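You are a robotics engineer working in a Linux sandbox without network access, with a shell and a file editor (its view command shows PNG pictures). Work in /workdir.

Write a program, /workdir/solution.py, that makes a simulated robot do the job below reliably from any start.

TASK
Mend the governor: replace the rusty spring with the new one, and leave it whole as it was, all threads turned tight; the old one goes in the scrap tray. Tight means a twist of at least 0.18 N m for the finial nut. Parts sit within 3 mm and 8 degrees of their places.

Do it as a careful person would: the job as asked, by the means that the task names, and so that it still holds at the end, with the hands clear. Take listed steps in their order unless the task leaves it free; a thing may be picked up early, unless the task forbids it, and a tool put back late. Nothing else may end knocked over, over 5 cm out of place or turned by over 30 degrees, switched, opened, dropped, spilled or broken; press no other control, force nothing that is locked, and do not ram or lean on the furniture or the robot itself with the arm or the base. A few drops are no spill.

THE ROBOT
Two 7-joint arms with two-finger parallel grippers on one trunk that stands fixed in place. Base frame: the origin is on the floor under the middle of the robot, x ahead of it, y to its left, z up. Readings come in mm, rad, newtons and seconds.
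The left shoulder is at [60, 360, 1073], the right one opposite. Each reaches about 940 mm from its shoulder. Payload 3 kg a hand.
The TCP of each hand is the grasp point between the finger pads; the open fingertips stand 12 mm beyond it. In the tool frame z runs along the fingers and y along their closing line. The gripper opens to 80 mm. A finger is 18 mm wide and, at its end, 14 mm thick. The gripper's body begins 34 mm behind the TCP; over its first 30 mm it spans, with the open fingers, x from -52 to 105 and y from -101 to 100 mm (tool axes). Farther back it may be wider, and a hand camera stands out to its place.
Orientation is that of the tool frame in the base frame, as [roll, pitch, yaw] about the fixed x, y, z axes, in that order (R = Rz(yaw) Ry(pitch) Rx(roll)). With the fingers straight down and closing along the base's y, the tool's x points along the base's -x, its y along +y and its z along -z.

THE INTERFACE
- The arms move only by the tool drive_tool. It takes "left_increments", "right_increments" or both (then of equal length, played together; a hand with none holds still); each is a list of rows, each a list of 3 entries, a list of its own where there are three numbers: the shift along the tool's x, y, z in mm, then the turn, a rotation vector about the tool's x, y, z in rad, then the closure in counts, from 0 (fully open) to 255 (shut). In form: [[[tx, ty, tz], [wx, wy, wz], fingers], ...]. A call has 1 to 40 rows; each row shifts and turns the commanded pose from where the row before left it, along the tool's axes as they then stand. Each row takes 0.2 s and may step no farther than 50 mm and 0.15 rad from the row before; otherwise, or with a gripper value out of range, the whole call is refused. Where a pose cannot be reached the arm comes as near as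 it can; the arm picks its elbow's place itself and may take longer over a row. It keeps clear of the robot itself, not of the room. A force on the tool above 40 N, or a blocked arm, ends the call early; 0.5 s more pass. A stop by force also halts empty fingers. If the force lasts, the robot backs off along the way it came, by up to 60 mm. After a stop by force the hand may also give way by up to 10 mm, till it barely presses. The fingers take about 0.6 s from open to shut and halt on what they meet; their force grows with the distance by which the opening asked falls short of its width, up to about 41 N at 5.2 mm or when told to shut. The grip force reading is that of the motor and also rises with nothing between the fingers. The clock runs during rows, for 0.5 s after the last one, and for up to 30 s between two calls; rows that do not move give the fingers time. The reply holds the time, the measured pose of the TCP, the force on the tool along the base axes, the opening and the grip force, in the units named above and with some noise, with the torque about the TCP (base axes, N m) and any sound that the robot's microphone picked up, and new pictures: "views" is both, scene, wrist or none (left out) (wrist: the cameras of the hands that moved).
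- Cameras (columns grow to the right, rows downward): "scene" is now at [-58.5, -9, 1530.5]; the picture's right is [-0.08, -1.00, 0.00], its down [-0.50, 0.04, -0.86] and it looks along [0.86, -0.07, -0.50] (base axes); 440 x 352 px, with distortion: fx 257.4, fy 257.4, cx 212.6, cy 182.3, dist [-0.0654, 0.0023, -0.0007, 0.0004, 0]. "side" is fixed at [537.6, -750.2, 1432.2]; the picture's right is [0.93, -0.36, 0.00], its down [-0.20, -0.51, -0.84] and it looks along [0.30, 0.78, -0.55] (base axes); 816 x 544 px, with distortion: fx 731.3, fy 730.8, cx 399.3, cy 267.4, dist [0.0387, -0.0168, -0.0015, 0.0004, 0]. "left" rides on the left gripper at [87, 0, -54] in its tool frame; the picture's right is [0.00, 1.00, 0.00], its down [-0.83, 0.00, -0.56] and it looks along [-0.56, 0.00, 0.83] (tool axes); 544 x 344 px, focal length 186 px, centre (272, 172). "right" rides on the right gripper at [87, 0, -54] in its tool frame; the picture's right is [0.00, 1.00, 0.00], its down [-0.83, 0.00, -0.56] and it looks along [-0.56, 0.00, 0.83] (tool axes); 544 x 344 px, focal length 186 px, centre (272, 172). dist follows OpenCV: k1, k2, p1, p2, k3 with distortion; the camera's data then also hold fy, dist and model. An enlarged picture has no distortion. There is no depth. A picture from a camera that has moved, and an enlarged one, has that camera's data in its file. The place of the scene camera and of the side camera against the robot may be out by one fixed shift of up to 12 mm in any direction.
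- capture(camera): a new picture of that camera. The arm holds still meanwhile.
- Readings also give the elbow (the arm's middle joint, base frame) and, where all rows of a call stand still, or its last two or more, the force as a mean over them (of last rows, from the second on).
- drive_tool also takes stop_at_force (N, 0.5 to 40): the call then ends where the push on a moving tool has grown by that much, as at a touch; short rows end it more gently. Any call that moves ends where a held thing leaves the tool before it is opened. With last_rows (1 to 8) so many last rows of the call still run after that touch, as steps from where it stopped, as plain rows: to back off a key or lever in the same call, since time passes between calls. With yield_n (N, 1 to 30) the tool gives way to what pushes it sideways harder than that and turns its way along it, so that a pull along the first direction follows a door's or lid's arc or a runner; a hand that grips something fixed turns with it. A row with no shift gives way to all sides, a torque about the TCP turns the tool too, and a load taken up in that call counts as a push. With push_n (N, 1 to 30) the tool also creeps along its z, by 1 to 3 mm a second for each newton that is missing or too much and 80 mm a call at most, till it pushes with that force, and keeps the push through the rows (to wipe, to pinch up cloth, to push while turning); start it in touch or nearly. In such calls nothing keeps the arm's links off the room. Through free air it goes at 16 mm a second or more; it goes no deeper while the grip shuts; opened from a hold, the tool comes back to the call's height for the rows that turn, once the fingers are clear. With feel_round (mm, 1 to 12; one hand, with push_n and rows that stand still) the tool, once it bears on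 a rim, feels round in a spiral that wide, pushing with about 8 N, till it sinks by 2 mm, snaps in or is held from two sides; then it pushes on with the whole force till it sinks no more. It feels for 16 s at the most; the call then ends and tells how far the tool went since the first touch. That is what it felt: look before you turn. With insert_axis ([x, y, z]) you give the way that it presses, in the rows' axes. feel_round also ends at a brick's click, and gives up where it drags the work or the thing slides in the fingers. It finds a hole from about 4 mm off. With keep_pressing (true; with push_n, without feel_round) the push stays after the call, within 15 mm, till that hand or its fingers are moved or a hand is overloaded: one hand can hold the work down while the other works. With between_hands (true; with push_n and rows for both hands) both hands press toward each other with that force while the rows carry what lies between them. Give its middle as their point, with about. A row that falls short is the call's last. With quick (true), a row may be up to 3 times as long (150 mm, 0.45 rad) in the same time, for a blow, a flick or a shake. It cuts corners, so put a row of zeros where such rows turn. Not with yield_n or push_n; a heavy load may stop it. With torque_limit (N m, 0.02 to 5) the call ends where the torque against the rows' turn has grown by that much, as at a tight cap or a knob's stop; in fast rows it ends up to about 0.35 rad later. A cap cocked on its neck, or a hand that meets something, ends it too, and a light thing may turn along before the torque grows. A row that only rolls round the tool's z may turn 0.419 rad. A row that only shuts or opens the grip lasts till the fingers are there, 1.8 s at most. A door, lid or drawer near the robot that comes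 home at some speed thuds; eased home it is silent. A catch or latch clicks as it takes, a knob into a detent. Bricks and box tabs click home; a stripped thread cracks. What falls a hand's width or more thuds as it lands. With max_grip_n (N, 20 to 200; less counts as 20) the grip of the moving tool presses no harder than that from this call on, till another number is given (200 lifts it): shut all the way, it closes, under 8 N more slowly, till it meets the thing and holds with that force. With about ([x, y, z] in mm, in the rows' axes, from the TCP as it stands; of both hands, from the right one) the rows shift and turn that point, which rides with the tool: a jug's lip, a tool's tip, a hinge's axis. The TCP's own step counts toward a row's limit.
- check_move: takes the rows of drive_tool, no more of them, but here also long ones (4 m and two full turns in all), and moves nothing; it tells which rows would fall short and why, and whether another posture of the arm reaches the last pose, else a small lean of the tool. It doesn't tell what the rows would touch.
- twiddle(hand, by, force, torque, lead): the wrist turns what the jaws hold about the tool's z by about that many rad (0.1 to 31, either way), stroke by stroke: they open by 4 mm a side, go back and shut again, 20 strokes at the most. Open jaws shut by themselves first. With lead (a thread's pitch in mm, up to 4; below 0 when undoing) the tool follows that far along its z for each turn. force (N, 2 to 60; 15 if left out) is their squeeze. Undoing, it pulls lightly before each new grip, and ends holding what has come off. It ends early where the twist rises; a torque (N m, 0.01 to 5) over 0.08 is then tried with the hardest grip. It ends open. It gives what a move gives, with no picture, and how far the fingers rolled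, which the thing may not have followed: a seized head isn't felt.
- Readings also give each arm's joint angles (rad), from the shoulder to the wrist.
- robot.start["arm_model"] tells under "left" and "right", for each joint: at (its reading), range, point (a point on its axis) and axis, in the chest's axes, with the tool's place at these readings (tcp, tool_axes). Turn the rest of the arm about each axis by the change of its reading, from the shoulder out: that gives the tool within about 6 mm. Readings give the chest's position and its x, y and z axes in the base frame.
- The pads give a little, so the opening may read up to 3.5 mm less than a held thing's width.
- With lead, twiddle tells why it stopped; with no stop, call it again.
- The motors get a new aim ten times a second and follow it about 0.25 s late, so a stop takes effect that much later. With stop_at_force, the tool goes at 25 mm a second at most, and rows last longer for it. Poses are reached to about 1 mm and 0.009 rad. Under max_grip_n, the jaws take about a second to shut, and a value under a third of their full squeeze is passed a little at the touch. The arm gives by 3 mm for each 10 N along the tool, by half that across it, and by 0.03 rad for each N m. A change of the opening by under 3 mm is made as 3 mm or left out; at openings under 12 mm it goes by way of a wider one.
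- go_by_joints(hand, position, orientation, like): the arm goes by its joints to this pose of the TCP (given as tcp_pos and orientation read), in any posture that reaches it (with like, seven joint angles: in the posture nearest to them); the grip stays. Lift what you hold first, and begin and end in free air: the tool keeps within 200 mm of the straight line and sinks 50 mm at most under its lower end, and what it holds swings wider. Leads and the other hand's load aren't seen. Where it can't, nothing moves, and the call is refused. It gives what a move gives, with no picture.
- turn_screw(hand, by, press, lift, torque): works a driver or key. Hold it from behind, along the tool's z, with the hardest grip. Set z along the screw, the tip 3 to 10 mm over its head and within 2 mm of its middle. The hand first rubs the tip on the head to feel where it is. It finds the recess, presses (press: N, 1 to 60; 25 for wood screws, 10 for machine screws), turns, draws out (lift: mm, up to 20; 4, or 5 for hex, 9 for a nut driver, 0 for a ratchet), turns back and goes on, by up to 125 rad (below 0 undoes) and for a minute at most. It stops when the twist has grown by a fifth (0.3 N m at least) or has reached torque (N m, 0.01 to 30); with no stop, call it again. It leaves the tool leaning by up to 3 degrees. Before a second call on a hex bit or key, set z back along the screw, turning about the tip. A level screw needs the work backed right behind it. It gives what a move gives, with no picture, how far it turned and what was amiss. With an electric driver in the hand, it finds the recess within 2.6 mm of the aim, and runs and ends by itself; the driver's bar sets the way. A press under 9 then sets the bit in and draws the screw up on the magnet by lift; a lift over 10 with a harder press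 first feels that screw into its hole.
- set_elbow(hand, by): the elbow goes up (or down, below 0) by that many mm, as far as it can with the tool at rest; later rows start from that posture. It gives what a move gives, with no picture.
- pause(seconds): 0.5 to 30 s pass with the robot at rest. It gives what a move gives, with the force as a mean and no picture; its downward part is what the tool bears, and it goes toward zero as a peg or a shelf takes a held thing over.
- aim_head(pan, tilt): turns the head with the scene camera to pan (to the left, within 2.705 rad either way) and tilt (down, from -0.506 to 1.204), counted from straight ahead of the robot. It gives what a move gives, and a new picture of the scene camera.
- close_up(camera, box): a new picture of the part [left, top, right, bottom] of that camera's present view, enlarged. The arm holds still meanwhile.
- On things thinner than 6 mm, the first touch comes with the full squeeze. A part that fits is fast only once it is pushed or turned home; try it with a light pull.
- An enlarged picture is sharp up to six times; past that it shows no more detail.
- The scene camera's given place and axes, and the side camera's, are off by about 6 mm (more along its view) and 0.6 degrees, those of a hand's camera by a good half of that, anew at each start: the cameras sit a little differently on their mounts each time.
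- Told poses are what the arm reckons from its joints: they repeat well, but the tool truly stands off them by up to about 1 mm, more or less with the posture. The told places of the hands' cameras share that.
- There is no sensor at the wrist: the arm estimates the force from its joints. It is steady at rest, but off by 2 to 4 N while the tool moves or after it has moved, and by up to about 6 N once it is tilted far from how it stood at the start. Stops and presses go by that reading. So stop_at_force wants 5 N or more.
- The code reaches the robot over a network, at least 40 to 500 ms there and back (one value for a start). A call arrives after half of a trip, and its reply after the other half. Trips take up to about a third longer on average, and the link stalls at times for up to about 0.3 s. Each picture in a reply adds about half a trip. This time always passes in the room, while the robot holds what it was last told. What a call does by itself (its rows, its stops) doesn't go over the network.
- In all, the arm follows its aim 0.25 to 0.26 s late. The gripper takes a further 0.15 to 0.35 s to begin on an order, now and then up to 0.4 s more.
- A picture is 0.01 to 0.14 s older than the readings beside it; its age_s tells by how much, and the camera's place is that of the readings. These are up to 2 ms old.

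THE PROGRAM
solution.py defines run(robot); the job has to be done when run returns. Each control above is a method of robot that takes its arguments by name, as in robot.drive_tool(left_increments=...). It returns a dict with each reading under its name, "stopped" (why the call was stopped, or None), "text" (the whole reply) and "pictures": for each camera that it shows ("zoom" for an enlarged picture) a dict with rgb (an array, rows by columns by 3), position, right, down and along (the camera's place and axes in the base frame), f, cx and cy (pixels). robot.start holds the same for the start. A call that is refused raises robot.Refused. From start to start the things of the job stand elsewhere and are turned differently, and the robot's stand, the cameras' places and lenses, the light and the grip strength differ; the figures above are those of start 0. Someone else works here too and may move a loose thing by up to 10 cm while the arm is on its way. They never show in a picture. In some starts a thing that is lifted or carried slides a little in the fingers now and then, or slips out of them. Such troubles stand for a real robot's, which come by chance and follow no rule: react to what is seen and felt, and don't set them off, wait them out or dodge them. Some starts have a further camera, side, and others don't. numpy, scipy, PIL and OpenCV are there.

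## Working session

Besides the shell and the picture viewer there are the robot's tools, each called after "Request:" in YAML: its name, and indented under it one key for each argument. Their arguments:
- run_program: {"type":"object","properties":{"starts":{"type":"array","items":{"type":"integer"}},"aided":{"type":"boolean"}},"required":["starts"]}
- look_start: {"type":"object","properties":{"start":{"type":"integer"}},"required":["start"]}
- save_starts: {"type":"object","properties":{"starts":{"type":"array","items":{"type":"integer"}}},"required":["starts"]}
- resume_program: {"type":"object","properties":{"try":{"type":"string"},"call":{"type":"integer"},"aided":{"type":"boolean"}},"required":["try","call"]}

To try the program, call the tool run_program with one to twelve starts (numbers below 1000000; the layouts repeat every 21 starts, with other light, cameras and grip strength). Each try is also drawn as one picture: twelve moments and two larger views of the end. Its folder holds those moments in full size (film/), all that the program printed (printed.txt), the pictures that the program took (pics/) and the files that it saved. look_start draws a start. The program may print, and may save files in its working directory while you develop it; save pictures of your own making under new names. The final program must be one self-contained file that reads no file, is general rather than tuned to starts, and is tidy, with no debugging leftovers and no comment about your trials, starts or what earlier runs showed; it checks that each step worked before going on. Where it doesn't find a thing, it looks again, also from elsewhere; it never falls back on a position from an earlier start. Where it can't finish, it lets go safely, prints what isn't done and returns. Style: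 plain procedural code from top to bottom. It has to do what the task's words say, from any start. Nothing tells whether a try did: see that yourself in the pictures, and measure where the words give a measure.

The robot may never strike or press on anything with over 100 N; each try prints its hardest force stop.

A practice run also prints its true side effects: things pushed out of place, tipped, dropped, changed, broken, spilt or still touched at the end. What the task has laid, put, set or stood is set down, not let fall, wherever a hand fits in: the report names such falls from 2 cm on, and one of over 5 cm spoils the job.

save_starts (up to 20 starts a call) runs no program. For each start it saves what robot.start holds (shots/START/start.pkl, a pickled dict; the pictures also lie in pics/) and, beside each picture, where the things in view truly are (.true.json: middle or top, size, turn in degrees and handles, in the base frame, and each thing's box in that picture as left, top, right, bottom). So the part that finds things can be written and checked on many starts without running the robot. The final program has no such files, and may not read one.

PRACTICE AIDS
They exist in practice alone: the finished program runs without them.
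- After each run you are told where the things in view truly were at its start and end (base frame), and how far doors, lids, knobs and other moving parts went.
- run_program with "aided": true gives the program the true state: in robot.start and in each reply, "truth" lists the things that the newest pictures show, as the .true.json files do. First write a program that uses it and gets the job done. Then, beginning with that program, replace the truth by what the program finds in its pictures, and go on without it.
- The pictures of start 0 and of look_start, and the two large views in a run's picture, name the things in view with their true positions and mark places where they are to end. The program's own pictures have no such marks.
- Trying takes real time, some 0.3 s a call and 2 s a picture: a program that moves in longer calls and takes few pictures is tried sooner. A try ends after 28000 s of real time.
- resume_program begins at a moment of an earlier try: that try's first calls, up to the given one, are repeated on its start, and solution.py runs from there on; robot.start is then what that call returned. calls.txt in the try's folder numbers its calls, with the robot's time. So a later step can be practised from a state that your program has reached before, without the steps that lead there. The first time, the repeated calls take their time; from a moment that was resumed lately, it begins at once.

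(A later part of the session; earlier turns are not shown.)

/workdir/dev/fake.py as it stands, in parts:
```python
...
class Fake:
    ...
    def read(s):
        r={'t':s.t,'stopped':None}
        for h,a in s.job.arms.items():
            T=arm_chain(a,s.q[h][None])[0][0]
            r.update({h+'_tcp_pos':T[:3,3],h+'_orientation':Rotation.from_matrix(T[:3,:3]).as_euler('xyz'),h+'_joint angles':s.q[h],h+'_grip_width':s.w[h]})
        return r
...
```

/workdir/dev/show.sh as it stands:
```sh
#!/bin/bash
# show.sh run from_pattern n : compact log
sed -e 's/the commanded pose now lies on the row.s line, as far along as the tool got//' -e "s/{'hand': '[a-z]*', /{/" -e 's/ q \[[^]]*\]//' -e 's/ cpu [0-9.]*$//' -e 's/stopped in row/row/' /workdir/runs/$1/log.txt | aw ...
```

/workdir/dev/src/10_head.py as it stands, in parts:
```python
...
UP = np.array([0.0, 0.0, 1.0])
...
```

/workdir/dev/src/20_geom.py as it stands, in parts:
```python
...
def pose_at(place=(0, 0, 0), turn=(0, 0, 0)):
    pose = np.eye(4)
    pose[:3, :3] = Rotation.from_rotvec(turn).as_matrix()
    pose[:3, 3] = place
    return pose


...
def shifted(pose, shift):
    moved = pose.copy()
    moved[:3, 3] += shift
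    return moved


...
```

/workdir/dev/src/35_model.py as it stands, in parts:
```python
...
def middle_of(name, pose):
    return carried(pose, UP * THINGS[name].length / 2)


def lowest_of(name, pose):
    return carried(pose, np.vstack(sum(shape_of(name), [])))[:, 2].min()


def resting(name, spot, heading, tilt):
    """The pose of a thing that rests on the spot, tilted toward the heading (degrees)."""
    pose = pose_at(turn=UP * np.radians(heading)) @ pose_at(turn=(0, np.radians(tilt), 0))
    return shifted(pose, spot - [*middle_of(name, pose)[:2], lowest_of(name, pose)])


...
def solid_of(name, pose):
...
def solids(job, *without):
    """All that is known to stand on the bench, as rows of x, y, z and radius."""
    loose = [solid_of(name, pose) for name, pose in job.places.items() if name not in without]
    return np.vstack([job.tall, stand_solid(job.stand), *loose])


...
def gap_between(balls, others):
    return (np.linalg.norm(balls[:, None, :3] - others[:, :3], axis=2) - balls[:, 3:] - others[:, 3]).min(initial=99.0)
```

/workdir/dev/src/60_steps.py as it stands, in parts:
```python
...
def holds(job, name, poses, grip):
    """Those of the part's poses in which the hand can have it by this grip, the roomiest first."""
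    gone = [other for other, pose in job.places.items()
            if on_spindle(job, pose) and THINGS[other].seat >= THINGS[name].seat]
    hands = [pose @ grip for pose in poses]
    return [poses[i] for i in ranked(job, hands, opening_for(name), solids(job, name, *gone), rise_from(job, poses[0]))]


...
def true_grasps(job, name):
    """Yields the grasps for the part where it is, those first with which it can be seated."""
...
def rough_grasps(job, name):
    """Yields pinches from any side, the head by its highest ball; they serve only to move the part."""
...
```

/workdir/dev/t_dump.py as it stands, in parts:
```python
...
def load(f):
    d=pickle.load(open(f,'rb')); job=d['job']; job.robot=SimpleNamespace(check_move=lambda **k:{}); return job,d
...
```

```bash
cd /workdir; dev/show.sh 032_start9 0 75 190 | grep -v "  lower$\|  carry$\|set_down$\|twiddle"; dev/show.sh 032_start7 60 71 190; grep -h "= survey" runs/03[12]*/log.txt | cut -c1-120; cat dev/t_dump.py | head -40
```

```text
   3.4 #  2  survey
  29.7 # 27      > set_elbow {'by': 21.04623634957511} tcp [ 688.  -132.8 1031.4] w 80.2 F [-1.1  0.  -2.4] |  [ 261.8 -333.  1328. ]
  35.9 # 33    = survey right stand [ 752.3 -104.   738.1] yaw -90.0 mount [1.4 3.5 8. ]
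  35.9 # 33  find tray
  47.1 # 39      fit1 tray found 0.99 mid [ 617.1 -128.   749.1] tilt 0.0 moved [-0.2  0.  -2.5] | err [ 3.1  1.  -2.9] true tilt 0 yaw -6.0
  47.1 # 39      fit2 tray found 0.99 mid [ 617.  -128.1  749.6] tilt 0.0 moved [-0.1 -0.1  0. ] | err [ 3.   0.9 -2.4] true tilt 0 yaw -6.0
  47.1 # 39      fit3 tray found 0.99 mid [ 617.1 -127.9  749.1] tilt 0.4 moved [-0.1  0.  -0. ] | err [ 3.1  1.1 -2.9] true tilt 0 yaw -6.0
  47.1 # 39  find new spring
  65.8 # 48      fit4 new spring found 0.77 mid [779.4   5.8 752.8] tilt 0.0 moved [-3.  -1.2 -0.9] | err [ 2.4  0.8 -1.2] true tilt 0 yaw -65.0
  65.8 # 48      fit5 new spring found 0.74 mid [778.7   5.3 751.6] tilt 0.0 moved [-0.6 -0.5  0. ] | err [ 1.7  0.3 -2.4] true tilt 0 yaw -65.0
  65.8 # 48      fit6 new spring found 0.92 mid [779.2   5.6 752.5] tilt 2.0 moved [-0.2 -0.1 -0.3] | err [ 2.2  0.6 -1.5] true tilt 0 yaw -65.0
  65.8 # 48  bring nut bench
  65.8 # 48    pick nut
 278.0 # 64      = pick held nut tcp [ 750.7 -105.   948.5] tilt 0 head 50 w 25.8
 283.7 # 68          fit7 nut found 0.55 mid [ 710.8 -193.3  781.3] tilt 0.3 moved [ 0.6  0.4 -0.7] | err [-0.2  0.7 -3.7] true tilt 0 yaw -3.0
 283.7 # 68          fit8 nut found 0.58 mid [ 710.8 -193.4  781.2] tilt 1.5 moved [ 1.2  0.7 -1.1] | err [-0.2  0.6 -3.8] true tilt 0 yaw -3.0
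 285.1 # 69        = carry goal [ 710.3 -194.   738.1] tcp [ 710.2 -195.   782.6] tilt 0 head 30 w 25.8
 288.2 # 70        = lower -1.5
 290.9 # 73        fit9 nut found 0.87 mid [ 711.6 -194.3  749.6] tilt 0.4 moved [ 1.1 -0.3  0. ] | err [ 1.6 -0.3 -3.4] true tilt 0 yaw -4.0
 290.9 # 73  bring head bench
 290.9 # 73    pick head
 285.8 # 60        > twiddle {'by': -12.5, 'force': 22, 'lead': -1.25} tcp [546.3 -99.  939.4] w 26.0 F [-0.2 -0.6 -1.3] | fingers rolled: -4.363 strokes: 2 stopped: it has come off its thre
 288.1 # 62      = pick held nut tcp [546.5 -98.8 951.6] tilt 0 head -120 w 25.9
 288.1 # 62    set_down
 288.1 # 62      carry
 298.0 # 66          fit7 nut found 0.91 mid [467.6 -10.5 783.5] tilt 0.2 moved [-0.1 -0.7 -1.2] | err [ 0.6  0.5 -0.5] true tilt 0 yaw 67.0
 299.7 # 67        = carry goal [467.9  -9.7 741.1] tcp [467.5  -9.7 785.7] tilt 0 head -100 w 25.9
 299.7 # 67      lower
 303.2 # 68          > drive_tool {'stop_at_force': 6} tcp [467.7  -9.1 754.7] w 25.9 F [0.8 2.1 1.6] | row 12 (left hand): touch;  
 303.2 # 68        = lower -1.6
 306.4 # 71        fit8 nut found 0.99 mid [467.5  -9.7 752.5] tilt 0.2 moved [-0.   0.1  0. ] | err [ 0.5  0.3 -0.5] true tilt 0 yaw 67.0
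 306.4 # 71  bring head bench
 306.4 # 71    pick head
  30.8 # 33    = survey right stand [750.1  -5.7 740.1] yaw -90.1 mount [-3.8 -3.  -2.7] cpu 2.3
  41.1 # 33    = survey right stand [ 800.6 -155.4  739.7] yaw -90.0 mount [-0.3  1.1 -2.9] cpu 2.5
  29.0 # 32    = survey left stand [495.  -99.2 739.2] yaw -180.0 mount [-2.2  2.5 -3.3] cpu 2.5
  45.0 # 33    = survey right stand [750.5  -5.5 740. ] yaw -90.1 mount [-0.7 -2.6  8.1] cpu 2.5
  39.0 # 32    = survey left stand [ 545.8 -101.1  740.5] yaw 179.9 mount [ 0.2  1.  -0.2] cpu 2.5
  35.7 # 33    = survey left stand [ 545.9 -199.3  740.2] yaw -179.9 mount [-2.2  4.9  1.6] cpu 2.6
  32.6 # 32    = survey left stand [545.1 -50.7 740.8] yaw 180.0 mount [ 0.4 -1.7  0.1] cpu 2.6
  37.0 # 32    = survey left stand [545.9 -99.7 741.1] yaw -179.9 mount [ 2.  -1.9  0.8] cpu 2.5
  35.9 # 33    = survey right stand [ 752.3 -104.   738.1] yaw -90.0 mount [1.4 3.5 8. ] cpu 2.4
exec(open('dev/off.py').read())
NAMES=['fingers','fing/bench','hand','hand/clutter','hand/bench','arm','arm/bench']
def load(f):
    d=pickle.load(open(f,'rb')); job=d['job']; job.robot=SimpleNamespace(check_move=lambda **k:{}); return job,d
def why(job,goal):
    global way_is_free
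    def wf(job,legs,things):
        joints,opening,room=reading(job,"joint angles")[None],float(reading(job,"grip_width")),[1.0]
        at_start=clearances(job,legs[0][0],joints[0],opening,things)
        for k,(leg,needed) in enumerate(zip(legs,(np.minimum(at_start,0)-1,6,6,6,-1))):
            for j,pose in enumerate(leg[1:]):
                joints,room=postures(job.arm,pose[None],joints,6,0.0 if room[0]>0.15 else 0.7); c=clearances(job,pose,joints[0],opening,things)
                if room[0]<-0.3 or (c<needed).any():
                    print(f'level {legs[1][0][2,3]:.0f} leg {k} {j+1}/{len(leg)-1} room {room[0]:.2f} q {joints[0]}',[(NAMES[i],round(c[i],1)) for i in np.flatnonzero(c<needed)]); return False
        return True
    old=way_is_free; way_is_free=wf; r=plan_route(job,goal,goal); way_is_free=old; return r
if __name__=='__main__':
    job,d=load(sys.argv[1]); print(tool_pose(job)[:3,3],d['goal'][:3,3],reading(job,'joint angles')); print(natural_postures(job.arm,d['goal'][None])); why(job,d['goal'])
```

```bash
cd /workdir; dev/show.sh 032_start3 85 330 190 | grep -v "  lower$\|  carry$\|= lower\|set_down$\|twiddle"
```

```text
 352.6 # 85          fit9 head found 0.95 mid [ 467.5 -215.5  796.5] tilt 0.5 moved [-0.2 -0.1  0.4] | err [1.5 4.5 0.5] true tilt 0 yaw 170.0
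 354.4 # 86        = carry goal [ 467.8 -215.1  740.5] tcp [ 467.1 -215.3  823.3] tilt 0 head -160 w 23.1
 357.9 # 87          > drive_tool {'stop_at_force': 6} tcp [ 467.3 -215.   793.1] w 23.1 F [0.5 1.5 0.1] | row 12 (left hand): touch;  
 361.1 # 90        fit10 head found 0.94 mid [ 468.  -215.3  766.9] tilt 0.4 moved [ 0.6 -0.5 -0. ] | err [2.  3.7 0.9] true tilt 0 yaw 169.0
 361.1 # 90  bring sleeve bench
 361.1 # 90    pick sleeve
 382.2 # 99        > drive_tool {'stop_at_force': 15} tcp [ 545.4 -100.7  957. ] w 0.0 F [1.9 2.6 1.9] | row 10 (left hand): the held thing left the tool 
 383.9 #100      = pick held None tcp [ 545.4 -100.7  957. ] tilt 48 head -100 w 40.0
 383.9 #100    find sleeve
 394.9 #106        fit11 sleeve found 0.71 mid [ 545.4 -101.   849.5] tilt 0.2 moved [-0.4  0.1 -1. ] | err [ 0.4 -1.  -0.5] true tilt 0 yaw -153.0
 394.9 #106    pick sleeve
 409.8 #113        > drive_tool {'stop_at_force': 15} tcp [ 545.1 -100.7  892.6] w 7.8 F [-2.1  0.8 -1.4] | row 5 (left hand): the held thing left the tool 
 411.3 #114      = pick held None tcp [ 545.2 -100.7  892.7] tilt 48 head -1 w 40.0
 411.3 #114    find sleeve
 425.2 #122        fit12 sleeve found 0.71 mid [ 545.2 -101.4  850. ] tilt 0.2 moved [-0.6 -0.2 -0.6] | err [ 0.2 -1.4 -0. ] true tilt 0 yaw -147.0
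 425.2 #122    pick sleeve
 441.7 #129      = pick held sleeve tcp [ 545.6 -100.7  957.5] tilt 48 head -91 w 25.2
 448.9 #133          fit13 sleeve found 0.85 mid [660.9 -46.6 781.1] tilt 0.8 moved [ 0.9  1.1 -0.2] | err [ 0.9  0.4 -0.9] true tilt 0 yaw 176.0
 450.6 #134        = carry goal [659.8 -47.1 740.5] tcp [658.9 -47.1 791.7] tilt 49 head -130 w 25.2
 457.6 #138        fit14 sleeve found 1.00 mid [660.4 -48.3 748.5] tilt 0.4 moved [ 0.7 -0.8  0.1] | err [ 0.4 -1.3 -1.5] true tilt 0 yaw 176.0
 457.6 #138  bring rusty spring tray
 457.6 #138    pick rusty spring
 475.4 #146      = pick held rusty spring tcp [ 545.2 -101.3  961.4] tilt 50 head -110 w 21.1
 475.4 #146    put_in_tray rusty spring
 486.8 #152        fit15 tray found 0.92 mid [552.5  22.2 752. ] tilt 0.0 moved [-0.1 -0.4  0. ] | err [ 1.5 -0.8  0. ] true tilt 0 yaw 48.0
 496.3 #156            fit16 rusty spring found 0.84 mid [553.   22.4 790.7] tilt 12.3 moved [0.3 0.2 0.4] | err [ 1.  -0.6 -0.3] true tilt 13 yaw 141.0
 498.0 #157          = carry goal [555.3  23.9 747.2] tcp [549.8  20.2 800.5] tilt 34 head -150 w 21.1
 501.6 #158            > drive_tool {'stop_at_force': 6} tcp [550.   20.  770.1] w 21.1 F [0.6 3.9 1.8] | row 12 (left hand): touch;  
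 504.7 #160    find rusty spring
 534.6 #179        fit17 rusty spring found 0.93 mid [559.7  24.8 758.5] tilt 0.0 moved [-1.1 -0.   2.4] | err [ 0.7 -1.2  0.5] true tilt 0 yaw 142.0
 534.6 #179        fit18 rusty spring found 0.54 mid [558.9  25.5 754. ] tilt 0.0 moved [-0.9  0.7  0. ] | err [-0.1 -0.5 -4. ] true tilt 0 yaw 142.0
 534.6 #179        fit19 rusty spring found 0.90 mid [559.6  25.  758.5] tilt 2.4 moved [-0.1  0.2 -0. ] | err [ 0.6 -1.   0.5] true tilt 0 yaw 142.0
 534.6 #179  bring new spring spindle
 534.6 #179    pick new spring
 565.1 #194        fit20 new spring found 1.00 mid [ 607.5 -161.9  751.4] tilt 90.0 moved [ 0.4 -0.   0. ] | err [ 1.5 -0.9  0.4] true tilt 90 yaw 32.0
 572.5 #198        > drive_tool {'stop_at_force': 15} tcp [ 611.8 -165.1  778.1] w 0.0 F [ 1.5 -0.4 -0.2] | row 3 (right hand): the held thing left the tool 
 574.2 #199      = pick held None tcp [ 611.7 -165.   778.1] tilt 10 head -58 w 40.0
 575.7 #200      > set_elbow {'by': 16.1751066341335} tcp [ 611.7 -164.8  778.2] w 40.0 F [ 0.9 -0.5  1. ] |  [ 312.8 -339.9 1279.2]
 584.2 #203    find new spring
 585.7 #204        > set_elbow {'by': 12.490349951066946} tcp [ 392.1  380.1 1263.1] w 37.1 F [-0.1  1.1  1.2] |  [ -72.   420.9 1365.1]
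 615.7 #222        fit21 new spring found 1.00 mid [ 664.1 -125.7  750.6] tilt 90.0 moved [ 1.3 -0.6 -5.4] | err [ 1.1 -1.7 -0.4] true tilt 90 yaw 33.0
 615.7 #222        fit22 new spring found 0.94 mid [ 664.  -125.5  751.3] tilt 90.0 moved [-0.1  0.2  0. ] | err [ 1.  -1.5  0.3] true tilt 90 yaw 33.0
 615.7 #222        fit23 new spring found 0.99 mid [ 664.1 -125.7  750.6] tilt 90.7 moved [-0.  0.  0.] | err [ 1.1 -1.7 -0.4] true tilt 90 yaw 33.0
 615.7 #222    pick new spring
 644.5 #233        > set_elbow {'by': 37.866386658137344} tcp [ 663.6 -126.   841. ] w 37.1 F [0.5 0.1 2.1] |  [ 309.9 -324.1 1280. ]
 648.2 #237        fit24 new spring found 0.97 mid [ 663.6 -125.1  750.7] tilt 90.0 moved [-0.5  0.6  0. ] | err [ 0.6 -1.1 -0.3] true tilt 90 yaw 33.0
 655.9 #241      = pick held new spring tcp [ 666.6 -130.1  787.2] tilt 10 head -56 w 21.1
 667.0 #246          fit25 new spring found 0.96 mid [ 455.6 -141.9  782. ] tilt 90.0 moved [-0.   0.3  0.9] | err [0.6 0.1 1. ] true tilt 90 yaw 0.0
 668.8 #247        = carry goal [ 455.8 -129.6  751.3] tcp [ 455.7 -149.   786.8] tilt 10 head -90 w 21.1
 672.2 #248          > drive_tool {'stop_at_force': 6} tcp [ 455.6 -149.3  756.7] w 21.1 F [ 0.7 -0.8  1.8] | row 12 (right hand): touch;  
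 683.2 #253    find new spring
 708.8 #269        > set_elbow {'by': 21.76427535279504} tcp [ 456.4 -144.1  845.7] w 37.1 F [-0.4 -0.5  0.2] |  [ 252.   203.9 1286.1]
 718.8 #274        fit26 new spring found 0.73 mid [ 453.6 -144.4  750.5] tilt 90.0 moved [-2.2 -1.3 -5.5] | err [ 0.6 -1.4 -0.5] true tilt 90 yaw 0.0
 718.8 #274        fit27 new spring found 0.69 mid [ 453.6 -144.5  751.3] tilt 90.0 moved [-0.  -0.1  0. ] | err [ 0.6 -1.5  0.3] true tilt 90 yaw 0.0
 718.8 #274        fit28 new spring found 0.71 mid [ 453.6 -144.4  750.7] tilt 88.4 moved [-0.  -0.   0.2] | err [ 0.6 -1.4 -0.3] true tilt 90 yaw 0.0
 718.8 #274    pick new spring
 732.9 #280        fit29 new spring found 0.96 mid [ 453.5 -144.   750.5] tilt 90.0 moved [-0.1  0.4 -0. ] | err [ 0.5 -1.  -0.5] true tilt 90 yaw 0.0
 740.8 #284      = pick held new spring tcp [ 453.3 -148.9  786.6] tilt 10 head -90 w 20.7
 740.8 #284    put_on_spindle new spring
 758.9 #289          fit30 new spring found 0.95 mid [545.4 -99.6 950.4] tilt 1.1 moved [ 0.   0.6 -0.6] | err [ 0.4 -0.6  0.4] true tilt 0 yaw 72.0
 760.6 #290        = carry goal [ 545.8 -101.1  812.5] tcp [546.2 -96.  955.6] tilt 79 head -90 w 20.7
 762.8 #291          > drive_tool {'stop_at_force': 6} tcp [546.  -96.  942.8] w 20.7 F [4.2 2.4 4.6] | row 6 (left hand): touch;  
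 764.1 #292          > drive_tool {'stop_at_force': 6} tcp [545.9 -96.  942.8] w 20.7 F [4.5 2.2 4.4] | row 2 (left hand): touch;  
 767.2 #293        > drive_tool {'push_n': 8, 'feel_round': 4} tcp [545.5 -95.2 930.2] w 20.7 F [5.3 2.2 5.9] | the left tool went since the first touch: [-0.4, -0.1, -11.9] row 3 (left hand
 768.7 #294          > drive_tool {'stop_at_force': 6} tcp [545.4 -95.2 929.9] w 20.7 F [5.2 2.6 4.9] | row 2 (left hand): touch;  
 780.2 #295        > drive_tool {'push_n': 8, 'feel_round': 4} tcp [545.2 -94.2 850.2] w 20.7 F [3.7 2.8 3.8] | the left tool went since the first touch: [-0.4, 0.7, -53.8] 
 786.3 #299        fit31 new spring found 0.90 mid [ 545.4 -100.5  826.5] tilt 0.3 moved [ 0.3 -0.3  1.9] | err [ 0.4 -0.5  0.5] true tilt 0 yaw 68.0
 786.3 #299  bring sleeve spindle
 786.3 #299    pick sleeve
 790.7 #301        > set_elbow {'by': 16.59657153721969} tcp [545.  -50.2 836.5] w 40.6 F [3.8 1.9 4.6] |  [ 313.2  277.9 1262.8]
 797.3 #306        fit32 sleeve found 1.00 mid [660.1 -48.3 748.5] tilt 0.4 moved [-0.2  0.   0.1] | err [ 0.1 -1.3 -1.5] true tilt 0 yaw 176.0
 805.2 #310      = pick held sleeve tcp [659.8 -48.6 788.5] tilt 47 head -131 w 25.2
 805.2 #310    put_on_spindle sleeve
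 810.5 #314          fit33 sleeve found 0.75 mid [ 546.  -100.   945.9] tilt 0.1 moved [-0.1 -0.1 -0.2] | err [ 0.   0.  -2.1] true tilt 0 yaw -174.0
 812.3 #315        = carry goal [ 545.8 -101.1  840.5] tcp [ 545.4 -102.3  958.1] tilt 48 head -120 w 25.2
 814.8 #316          > drive_tool {'stop_at_force': 6} tcp [ 545.5 -101.1  940.4] w 25.2 F [2.9 4.  0.4] | row 8 (left hand): touch;  
 816.3 #317          > drive_tool {'stop_at_force': 6} tcp [ 545.2 -101.6  941. ] w 25.2 F [3.3 2.7 0.8] | row 3 (left hand): touch;  
 826.2 #318        > drive_tool {'push_n': 8, 'feel_round': 4} tcp [ 544.2 -100.9  860.9] w 25.2 F [3.  3.  2.2] | the left tool went since the first touch: [-1.1, 0.3, -67.5] 
 830.5 #322        fit34 sleeve found 0.82 mid [ 545.5 -100.7  852.1] tilt 0.4 moved [0.9 0.  3.9] | err [ 0.5 -0.7  2.1] true tilt 0 yaw -173.0
 830.5 #322  bring head spindle
 830.5 #322    pick head
 839.9 #328        fit35 head found 0.94 mid [ 467.7 -215.3  766.9] tilt 0.4 moved [-0.3 -0.  -0. ] | err [1.7 3.7 0.9] true tilt 0 yaw 169.0
```

```bash
cd /workdir; ls runs/032_start9/pics | head -30; cat dev/tile.py; python3 - <<'E'
import cv2,numpy as np,glob
fs=['runs/032_start9/fit%02d.jpg'%i for i in (7,9,26,31)]
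ims=[cv2.imread(f) for f in fs]
ims=[cv2.resize(i,(int(i.shape[1]*400/i.shape[0]),400))[:,:640] for i in ims]
ims=[cv2.copyMakeBorder(i,0,0,0,640-i.shape[1],0) for i in ims]
cv2.imwrite('v/a.png',np.vstack([np.hstack(ims[:2]),np.hstack(ims[2:])]))
E
```

```text
000_left.json
000_left.png
000_right.json
000_right.png
000_scene.json
000_scene.png
000_side.json
000_side.png
006_right.json
006_right.png
008_right.json
008_right.png
009_zoom.json
009_zoom.png
013_right.json
013_right.png
015_right.json
015_right.png
016_zoom.json
016_zoom.png
020_right.json
020_right.png
022_right.json
022_right.png
023_zoom.json
023_zoom.png
027_right.json
027_right.png
029_right.json
029_right.png
import sys, numpy as np, cv2
out=sys.argv[1]; nc=int(sys.argv[2]); sc=float(sys.argv[3]); fs=sys.argv[4:]
ims=[]
for f in fs:
    im=cv2.imread(f)
    if sc!=1: im=cv2.resize(im,None,fx=sc,fy=sc,interpolation=cv2.INTER_AREA if sc<1 else cv2.INTER_CUBIC)
    p=f.split('/'); cv2.putText(im,(p[1] if len(p)>2 else '')+' '+p[-1][:-4],(3,14),0,0.45,(0,0,255),1)
    ims.append(im)
H=max(i.shape[0] for i in ims); W=max(i.shape[1] for i in ims)
ims=[cv2.copyMakeBorder(i,0,H-i.shape[0],0,W-i.shape[1],0) for i in ims]
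while len(ims)%nc: ims.append(np.zeros_like(ims[0]))
cv2.imwrite(out,np.vstack([np.hstack(ims[i:i+nc]) for i in range(0,len(ims),nc)]))
```

View /workdir/v/a.png

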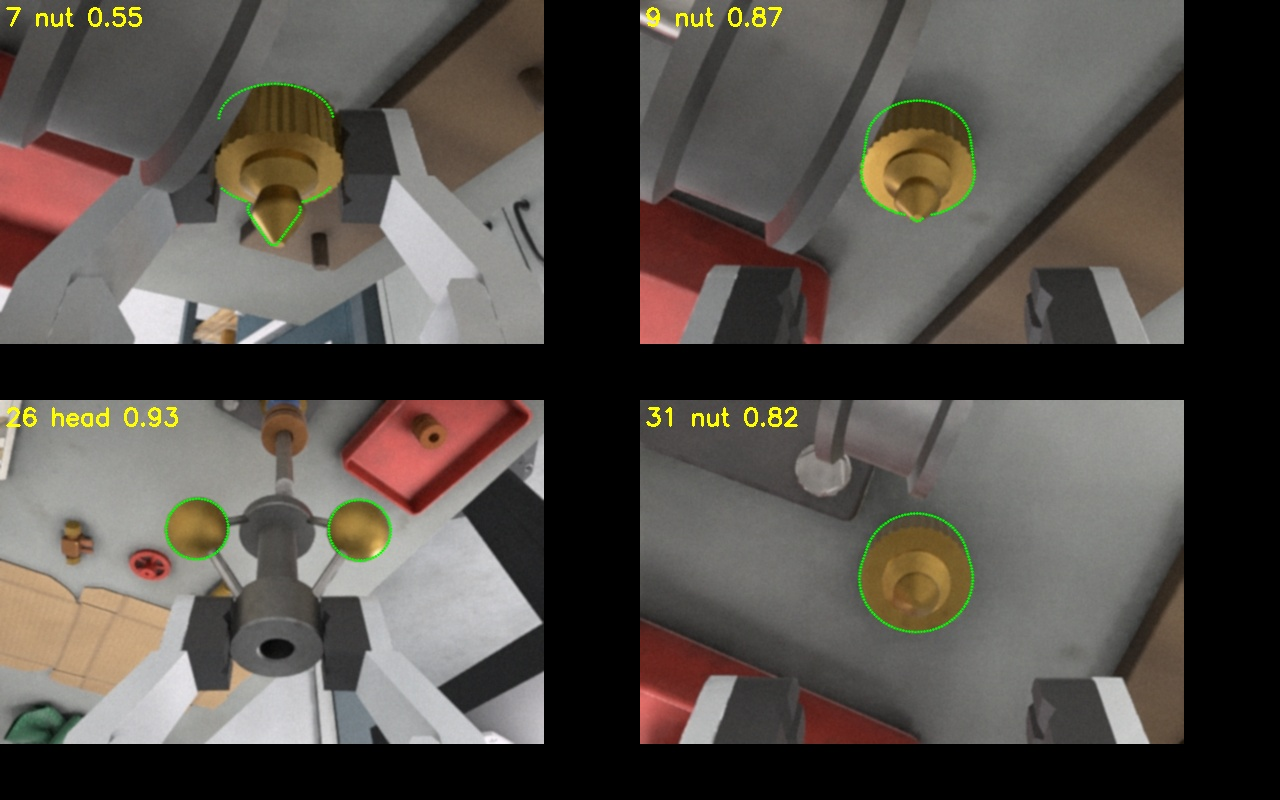

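```bash
cd /workdir; cat dev/off.py; ls runs/032_start0/dump* runs/032_start9/dump* runs/032_start7/dump*; cat > dev/t_sunk.py <<'E'
exec(open('dev/t_dump.py').read().split("if __name__")[0])
import glob
job,d=load(glob.glob('runs/032_start9/dump*ready.pkl')[0]); job.misses=0
for z in (738.1,737.6,737.1,736.6,735):
    job.places['nut']=pose_at((711.6,-194.3,z)); print(z, len(list(islice(true_grasps(job,'nut'),5))), len(list(islice(rough_grasps(job,'nut'),5))))
E
python3 dev/t_sunk.py
```

```text
import sys,pickle,time,glob; sys.path.insert(0,'dev')
for f in sorted(glob.glob('dev/src/[1-8]*.py')): exec(compile(open(f).read(),f,'exec'))
from col import truth
np.set_printoptions(precision=2,suppress=True,linewidth=200)
def alltruth(s):
    th={}
    import json
    for k in (s%21,s%21+21):
        for f in glob.glob(f'shots/{k}/pics/*.true.json'):
            for t in json.load(open(f))['things']:
                if 'centre' in t or t['name'] not in th: th[t['name']]=t
    return th
def truejob(s,hand):
    d=pickle.load(open(f'shots/{s}/start.pkl','rb')); T=alltruth(s)
    job=SimpleNamespace(arm=arm_model(d,hand),bench=740.0,hand=hand)
    n=T['finial nut']; yaw=np.radians(n['yaw'])
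    job.stand=pose_at([*n['centre'][:2],740],UP*yaw)
    t=T['scrap tray']; job.tray=pose_at([*(t.get('centre') or t['top'])[:2],740],UP*np.radians(t['yaw']))
    L=T.get('leaflet'); job.tall=np.zeros((0,4))
    if L:
        P=pose_at([*L['centre'][:2],740],UP*np.radians(L['yaw']))
        g=lattice(np.arange(-210,211,20),np.linspace(0,1,15),[0]).reshape(-1,3); g=np.column_stack([g[:,0],-96+135*g[:,1],265*g[:,1]])
        job.tall=balls_at(carried(P,g),10)
    job.clutter=np.zeros((0,4))
    B=T.get('peg board')
    if B: job.clutter=balls_at(carried(pose_at([*B['centre'][:2],740],UP*np.radians(B['yaw'])),lattice(np.arange(-21,22,7),np.arange(-105,106,7),[16])),5)
    sp=T['spring']; c=np.array(sp['centre'])
    if sp['tilt']<45: P=pose_at(c-14*UP)
    else:
        a=np.radians(sp['yaw']+90); ax=np.array([np.cos(a),np.sin(a),0]); P=pose_at(c-14*ax,leaning(ax))
    job.places={'new spring':P}
    return job,d,T
runs/032_start0/dump01_ready.pkl
runs/032_start0/dump02_fail.pkl
runs/032_start7/dump01_ready.pkl
runs/032_start7/dump02_travel.pkl
runs/032_start7/dump03_travel.pkl
runs/032_start9/dump01_ready.pkl
738.1 4 3
737.6 4 3
737.1 0 3
736.6 0 0
735 0 0
```

```bash
cd /workdir; cat dev/t_rough.py; cat dev/t_push.py; cat dev/fake.py
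```

```text
exec(open('dev/drops.py').read().rsplit("if __name__",1)[0])
def rough(job,name,P,opening=46):
    centre=max(carried(P,np.array([p.mean(0) for p in shape_of(name)[0][:3 if name=='head' else 1]])),key=lambda c:c[2])
    hands=[];wish=[]
    for lean,way_,heading in product((0,12,24,36,46),range(0,360,20),range(0,360,15)):
        if lean==0 and way_: continue
        T=pose_at(centre,np.radians(lean)*pose_at(turn=UP*np.radians(way_))[:3,0])@hand_pose((0,0,0),heading,0)
        low=carried(T,box_corners(finger_boxes(opening)))[...,2].min()-lowest
        back=max((2.5-low)/-T[2,2],0)
        if back<11 and abs(T[2,1])<0.45: hands.append(T@pose_at(-back*UP)); wish.append(-back/10)
    return [hands[i] for i in ranked(job,hands,opening,solids(job,name),30,wish)]
fs={}
for f in sorted(glob.glob('runs/*/dump*ready.pkl')): fs[int(f.split('start')[1].split('/')[0])%21]=f
tot={}
for s in eval(sys.argv[1]):
    for name in ('nut','head','sleeve'):
        stage=STEPS.index((name,'spindle'))
        for seed in range(int(sys.argv[2])):
            try: JOB=job=state(fs[s],stage)
            except RuntimeError as e: print(s,'no state',e); break
            job.notes=[]; job.robot=Fake(job,dict(job.places)); rng=np.random.default_rng(seed+100*s+10000*stage); del job.places[name]
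            P,tilt,intray=drop(job,name,rng); job.places[name]=P; lowest=lowest_of(name,P); res=''; t0=time.time()
            for kind,fn in (('G',lambda:next(grasps(job,name,P),None)),('R',lambda:len(rough(job,name,P)))):
                for hand in (job.main,job.helper):
                    take_arm(job,hand)
                    if not res and fn(): res=kind
            tot[res]=tot.get(res,0)+1
            if not res: print(s,name,seed,tilt,job.stand[:2,3].round(),(middle_of(name,P)-job.stand[:3,3])[:2].round(),'tray'*int(intray),f'leaflet {gap_between(solid_of(name,P),job.tall):.0f} {time.time()-t0:.0f}s',flush=True)
print(tot)
exec(open('dev/t_dump.py').read().split("if __name__")[0])
job,_=load(sys.argv[1]); name=sys.argv[2]
print({n:middle_of(n,p).round() for n,p in job.places.items()}, job.places[name][:3,2], job.stand[:3,3], np.degrees(bearing(job.stand[:3,0])))
for hand in (job.main,job.helper):
    take_arm(job,hand)
    place, things = job.places[name], solids(job, name)
    solid, middle = solid_of(name, place), middle_of(name, place)
    needed = min(gap_between(solid, things), 3) - 1
    for length, angle in product((45,), range(0, 360, 15)):
        forward = pose_at(turn=UP * np.radians(angle))[:3, 0]
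        passed = np.vstack([solid + [*forward * part, 0] for part in np.arange(length, 0, -10)])
        g1,g2=gap_between(passed, things),gap_between(solid + [*forward * length, 0], job.clutter)
        behind = ((solid[:, :3] - middle) @ forward - solid[:, 3]).min() - 4
        hands, square,tt = [], [],[]
        for tilt, turn in product((0, 15, 30, 45, -15, -30), range(0, 360, 15)):
            h = hand_pose(middle, angle + turn, tilt)
            tips = carried(h, box_corners(finger_boxes(0)[::2]).reshape(-1, 3))
            lift = lowest_of(name, place) + 3 - tips[:, 2].min()
            hands.append(shifted(h, lift * UP + (behind - ((tips - middle) @ forward).max()) * forward)); tt.append((tilt,(angle+turn)%360))
        shift = (length + 4) * forward
        r=ranked(job, hands, 0, things, 30); r0=ranked(job, hands, 0, things, 0)
        e=[i for i in r if ranked(job, [shifted(hands[i], shift)], 0, things, 30)]
        print(hand,angle,f'{g1:.0f} {g2:.0f}',len(r0),len(r),len(e),[tt[i] for i in e[:4]],bool(next(grasps(job,name,shifted(place,length*forward)),None)))
"""Kinematic stand-in for the robot: tests planning only.  usage: fake.py dumpglob [seeds] [-v]"""
exec(open('dev/off.py').read())
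import copy, traceback
V='-v' in sys.argv
class Fake:
    Refused=KeyError
    def __init__(s,job,world):
        s.job=job; s.world=world; s.q={h:np.array(job.readings[h+'_joint angles']) for h in job.arms}; s.w={h:80. for h in job.arms}; s.maxy=0; s.t=0
    def read(s):
        r={'t':s.t,'stopped':None}
        for h,a in s.job.arms.items():
            T=arm_chain(a,s.q[h][None])[0][0]
            r.update({h+'_tcp_pos':T[:3,3],h+'_orientation':Rotation.from_matrix(T[:3,:3]).as_euler('xyz'),h+'_joint angles':s.q[h],h+'_grip_width':s.w[h]})
        return r
    def follow(s,h,rows):
        a=s.job.arms[h]; q=s.q[h][None]; T=arm_chain(a,q)[0][0]; room=[1]; short=False
        for sh,tu,c in rows:
            T=T@pose_at(sh,tu); q,room=postures(a,T[None],q,8,0.0 if room[0]>0.15 else 0.7); short|=room[0]<-0.4
            if h=='right': s.maxy=min(s.maxy,arm_chain(a,q)[1][0,3,1])
        return q[0],short
    def drive_tool(s,**k):
        h='left' if 'left_increments' in k else 'right'; rows=k[h+'_increments']; s.q[h],short=s.follow(h,rows); s.t+=0.2*len(rows)+0.8
        if short: s.job.notes.append('SHORT')
        s.w[h]=80*(1-rows[-1][2]/255)
        if s.w[h]<1:
            T=arm_chain(s.job.arms[h],s.q[h][None])[0][0]
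            n=s.job.held or min((n for n in s.world if n!='tray'),key=lambda n:np.linalg.norm(carried(s.world[n],UP*THINGS[n].grips[0][1])-T[:3,3])); s.w[h]=2*THINGS[n].radius
        return s.read()
    def check_move(s,**k):
        h='left' if 'left_increments' in k else 'right'; m=s.maxy; short=s.follow(h,k[h+'_increments'])[1]; s.maxy=m; return {h+' hand would fall short':short}
    def set_elbow(s,hand,by):
        a=s.job.arms[hand]; q,room=natural_postures(a,arm_chain(a,s.q[hand][None])[0]); s.q[hand]=(q[0]+s.q[hand])/2; s.q[hand]=postures(a,arm_chain(a,q)[0],s.q[hand][None],8,0)[0][0]; return s.read()
def look(job,*a): return SimpleNamespace(**vars(camera_at(job,tool_pose(job))))
def check_grip(job): return True
def lower(job,goal): rise(job,goal[2,3]-held_pose(job)[2,3]); return 0
def turn_nut(job,sense,**k): pass
def tighten(job):
    rise(job,-THREAD); return True
def learn_eye(job,name):
    if len(two_views(job,name,middle_of(name,job.places[name]),100))<2: job.notes.append('few views')
    return True
def best_pose(name,views,guesses,*a):
    if len(views)<2: JOB.notes.append('few views')
    return guesses[0],1.0
def find(job,name,views=()):
    job.places.pop(name,None)
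    if len([1 for _ in circle_over(job,job.stand[:3,3],300)])<3: job.notes.append('few circle')
    if len(two_views(job,name,middle_of(name,job.robot.world[name]),100))<2: job.notes.append('few views')
    job.places[name]=job.robot.world[name]
def confirm(job,name):
    W=job.robot.world
    if job.plot and job.plot[0]==name and not on_spindle(job,W[name]) and job.plot[2]():
        W[name]=job.plot[1](job,W[name]); job.plot=None; del job.places[name]; job.notes.append(f'moved to {middle_of(name,W[name])[:2].round()}'); return False
    return True
_let=let_go
def settle(job,name,P):
    if on_spindle(job,P): return P
    t=np.degrees(np.arccos(np.clip(P[2,2],-1,1)))
    if t>THINGS[name].lean+2: return P
    m=middle_of(name,P); m[2]=lowest_of(name,P); return resting(name,m,np.degrees(bearing(P[:3,0])),0)
def let_go(job):
    name=job.held; P=held_pose(job); job.robot.world[name]=settle(job,name,P); t=np.degrees(np.arccos(np.clip(P[2,2],-1,1)))
    job.notes.append('~'*job.rough+name[0]+job.hand[0].upper()+('^' if on_spindle(job,P) else '_')+(f'{t:.0f}' if t>3 else ''))
    _let(job); job.just=job.robot.t
_pushes=pushes
def pushes(job,name):
    for a,b in _pushes(job,name):
        job.last_push=(b-a)[:3,3]; yield a,b
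_nudge=nudge
def nudge(job,name):
    _nudge(job,name); d=job.last_push/np.linalg.norm(job.last_push); P=job.robot.world[name]; Q=P
    far=25 if name=='head' or abs(d@P[:3,2])>0.7 or P[2,2]>0.7 else 90
    for k in range(5,far+1,5):
        R=shifted(P,k*d)
        if k>25 and (gap_between(solid_of(name,R),solids(job,name))<0 or k>50 and gap_between(solid_of(name,R),job.clutter)<-3): break
        Q=R
    job.robot.world[name]=Q; job.notes.append(f'nudge{job.hand[0].upper()}{(Q-P)[:2,3].round()}')
_tr=travel
def travel(job,goal,*a):
    ok=_tr(job,goal,*a); job.fails+=not ok
    if not ok and V: print('travel failed',tool_pose(job)[:3,3],goal[:3,3]); pickle.dump(dict(job=SimpleNamespace(**{k:v for k,v in vars(job).items() if k not in('robot','plot')}),goal=goal),open(f'/tmp/fail{job.fails}.pkl','wb'))
    return ok
STEPS=[("nut","bench"),("head","bench"),("sleeve","bench"),("rusty spring","tray"),("new spring","spindle"),("sleeve","spindle"),("head","spindle"),("nut","spindle")]
def trial(f,seed,mover=None):
    global JOB
    JOB=job=pickle.load(open(f,'rb'))['job']; rng=np.random.default_rng(seed)
    job.bare=job.bare if len(job.bare)>230 else np.pad(job.bare,20); job.lost_over_spindle=job.rough=False; job.notes=[]; job.fails=0; job.plot=None; job.just=-9
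    job.robot=Fake(job,dict(job.places)); job.readings=job.robot.read()
    def move(job,P):
        for _ in range(200):
            a=rng.uniform(0,7); Q=shifted(P,rng.uniform(50,100)*np.array([np.cos(a),np.sin(a),0])); Q=shifted(Q,UP*(job.bench-lowest_of('new spring',Q)))
            i,j=np.round((middle_of('new spring',Q)-job.stand[:3,3]+390)[:2]/3).astype(int)
            if 0<=min(i,j) and max(i,j)<261 and job.bare[i,j]>20 and gap_between(solid_of('new spring',Q),solids(job,'new spring'))>8: return Q
        return P
    if seed: job.plot=('new spring',move,lambda: job.robot.t>job.just+1)
    t0=time.time(); res='ok'
    try:
        for st in STEPS: bring(job,*st)
        rest_arm(job)
    except RuntimeError as e:
        res=f'FAIL {e}'; job.plot=None; robot=job.robot; del job.robot; pickle.dump(dict(job=job),open(f"/tmp/stop_{f.split('start')[1].split('/')[0]}_{seed}.pkl",'wb')); job.robot=robot
    return res,job,time.time()-t0
if __name__=='__main__':
    fs={}
    for f in sorted(glob.glob('runs/*/dump*ready.pkl')): fs[int(f.split('start')[1].split('/')[0])%21]=f
    sel=[int(x) for x in sys.argv[1].split(',')] if sys.argv[1]!='all' else sorted(fs)
    for s in sel:
        for seed in eval(sys.argv[2]):
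            res,job,dt=trial(fs[s],seed); print(s,seed,res,' '.join(job.notes),'fails',job.fails,f'elbow {job.robot.maxy:.0f} {dt:.0f}s',flush=True)
```

```bash
cd /workdir; python3 - <<'E'
p='dev/src/60_steps.py'; s=open(p).read()
s=s.replace("""    hands = [pose @ grip for pose in poses]
    return [poses[i]""","""    hands = [shifted(pose @ grip, max(job.bench - lowest_of(name, pose), 0) * UP) for pose in poses]
    return [poses[i]""")
open(p,'w').write(s)
E
python3 dev/t_sunk.py
cat > dev/t_l0.py <<'E'
exec(open('dev/t_dump.py').read().split("if __name__")[0])
job,d=load('runs/032_start0/dump02_fail.pkl'); job.misses=0; name='new spring'
t=job.tall
for z in (750,780,820,860,900,950,1000):
    m=np.abs(t[:,2]-z)<8
    if m.any(): print(z,'x',t[m,0].min().round(),t[m,0].max().round(),'y',t[m,1].min().round(),t[m,1].max().round())
print({n:middle_of(n,p).round() for n,p in job.places.items()})
head=float(sys.argv[1])
for y in range(-20,-281,-20):
    row=''
    for x in range(820,891,14):
        job.places[name]=resting(name,np.array([x,y,job.bench]),head,90)
        if gap_between(solid_of(name,job.places[name]),solids(job,name))<-1: row+=' # '; continue
        row+=' G ' if next(true_grasps(job,name),None) else ' R ' if next(rough_grasps(job,name),None) else ' . '
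    print(y,row,flush=True)
E
time python3 dev/t_l0.py 0
```

```text
738.1 4 3
737.6 4 3
737.1 4 3
736.6 4 0
735 4 0
750 x 971.0 979.0 y -402.0 78.0
780 x 984.0 998.0 y -402.0 78.0
820 x 1008.0 1176.0 y -401.0 198.0
860 x 1032.0 1050.0 y -401.0 79.0
900 x 1044.0 1074.0 y -400.0 80.0
950 x 1087.0 1098.0 y -400.0 80.0
1000 x 1113.0 1127.0 y -399.0 81.0
{'tray': array([736.,  -5., 751.]), 'nut': array([ 710., -235.,  752.]), 'head': array([ 666., -151.,  768.]), 'sleeve': array([ 638., -245.,  750.]), 'rusty spring': array([730., -12., 758.])}
-20  R  G  G  G  R  . 
-40  .  R  R  R  R  R 
-60  R  R  R  R  .  R 
-80  R  R  R  .  .  . 
-100  #  .  .  .  .  . 
-120  #  #  #  .  .  . 
-140  #  #  #  .  .  . 
-160  #  #  #  .  .  . 
-180  #  #  #  .  .  . 
-200  #  #  #  R  R  . 
-220  .  R  R  R  R  . 
-240  R  R  R  R  G  G 
-260  R  R  R  R  G  G 
-280  R  R  G  G  G  G 
real	1m1.967s
user	1m1.326s
sys	0m0.142s
```

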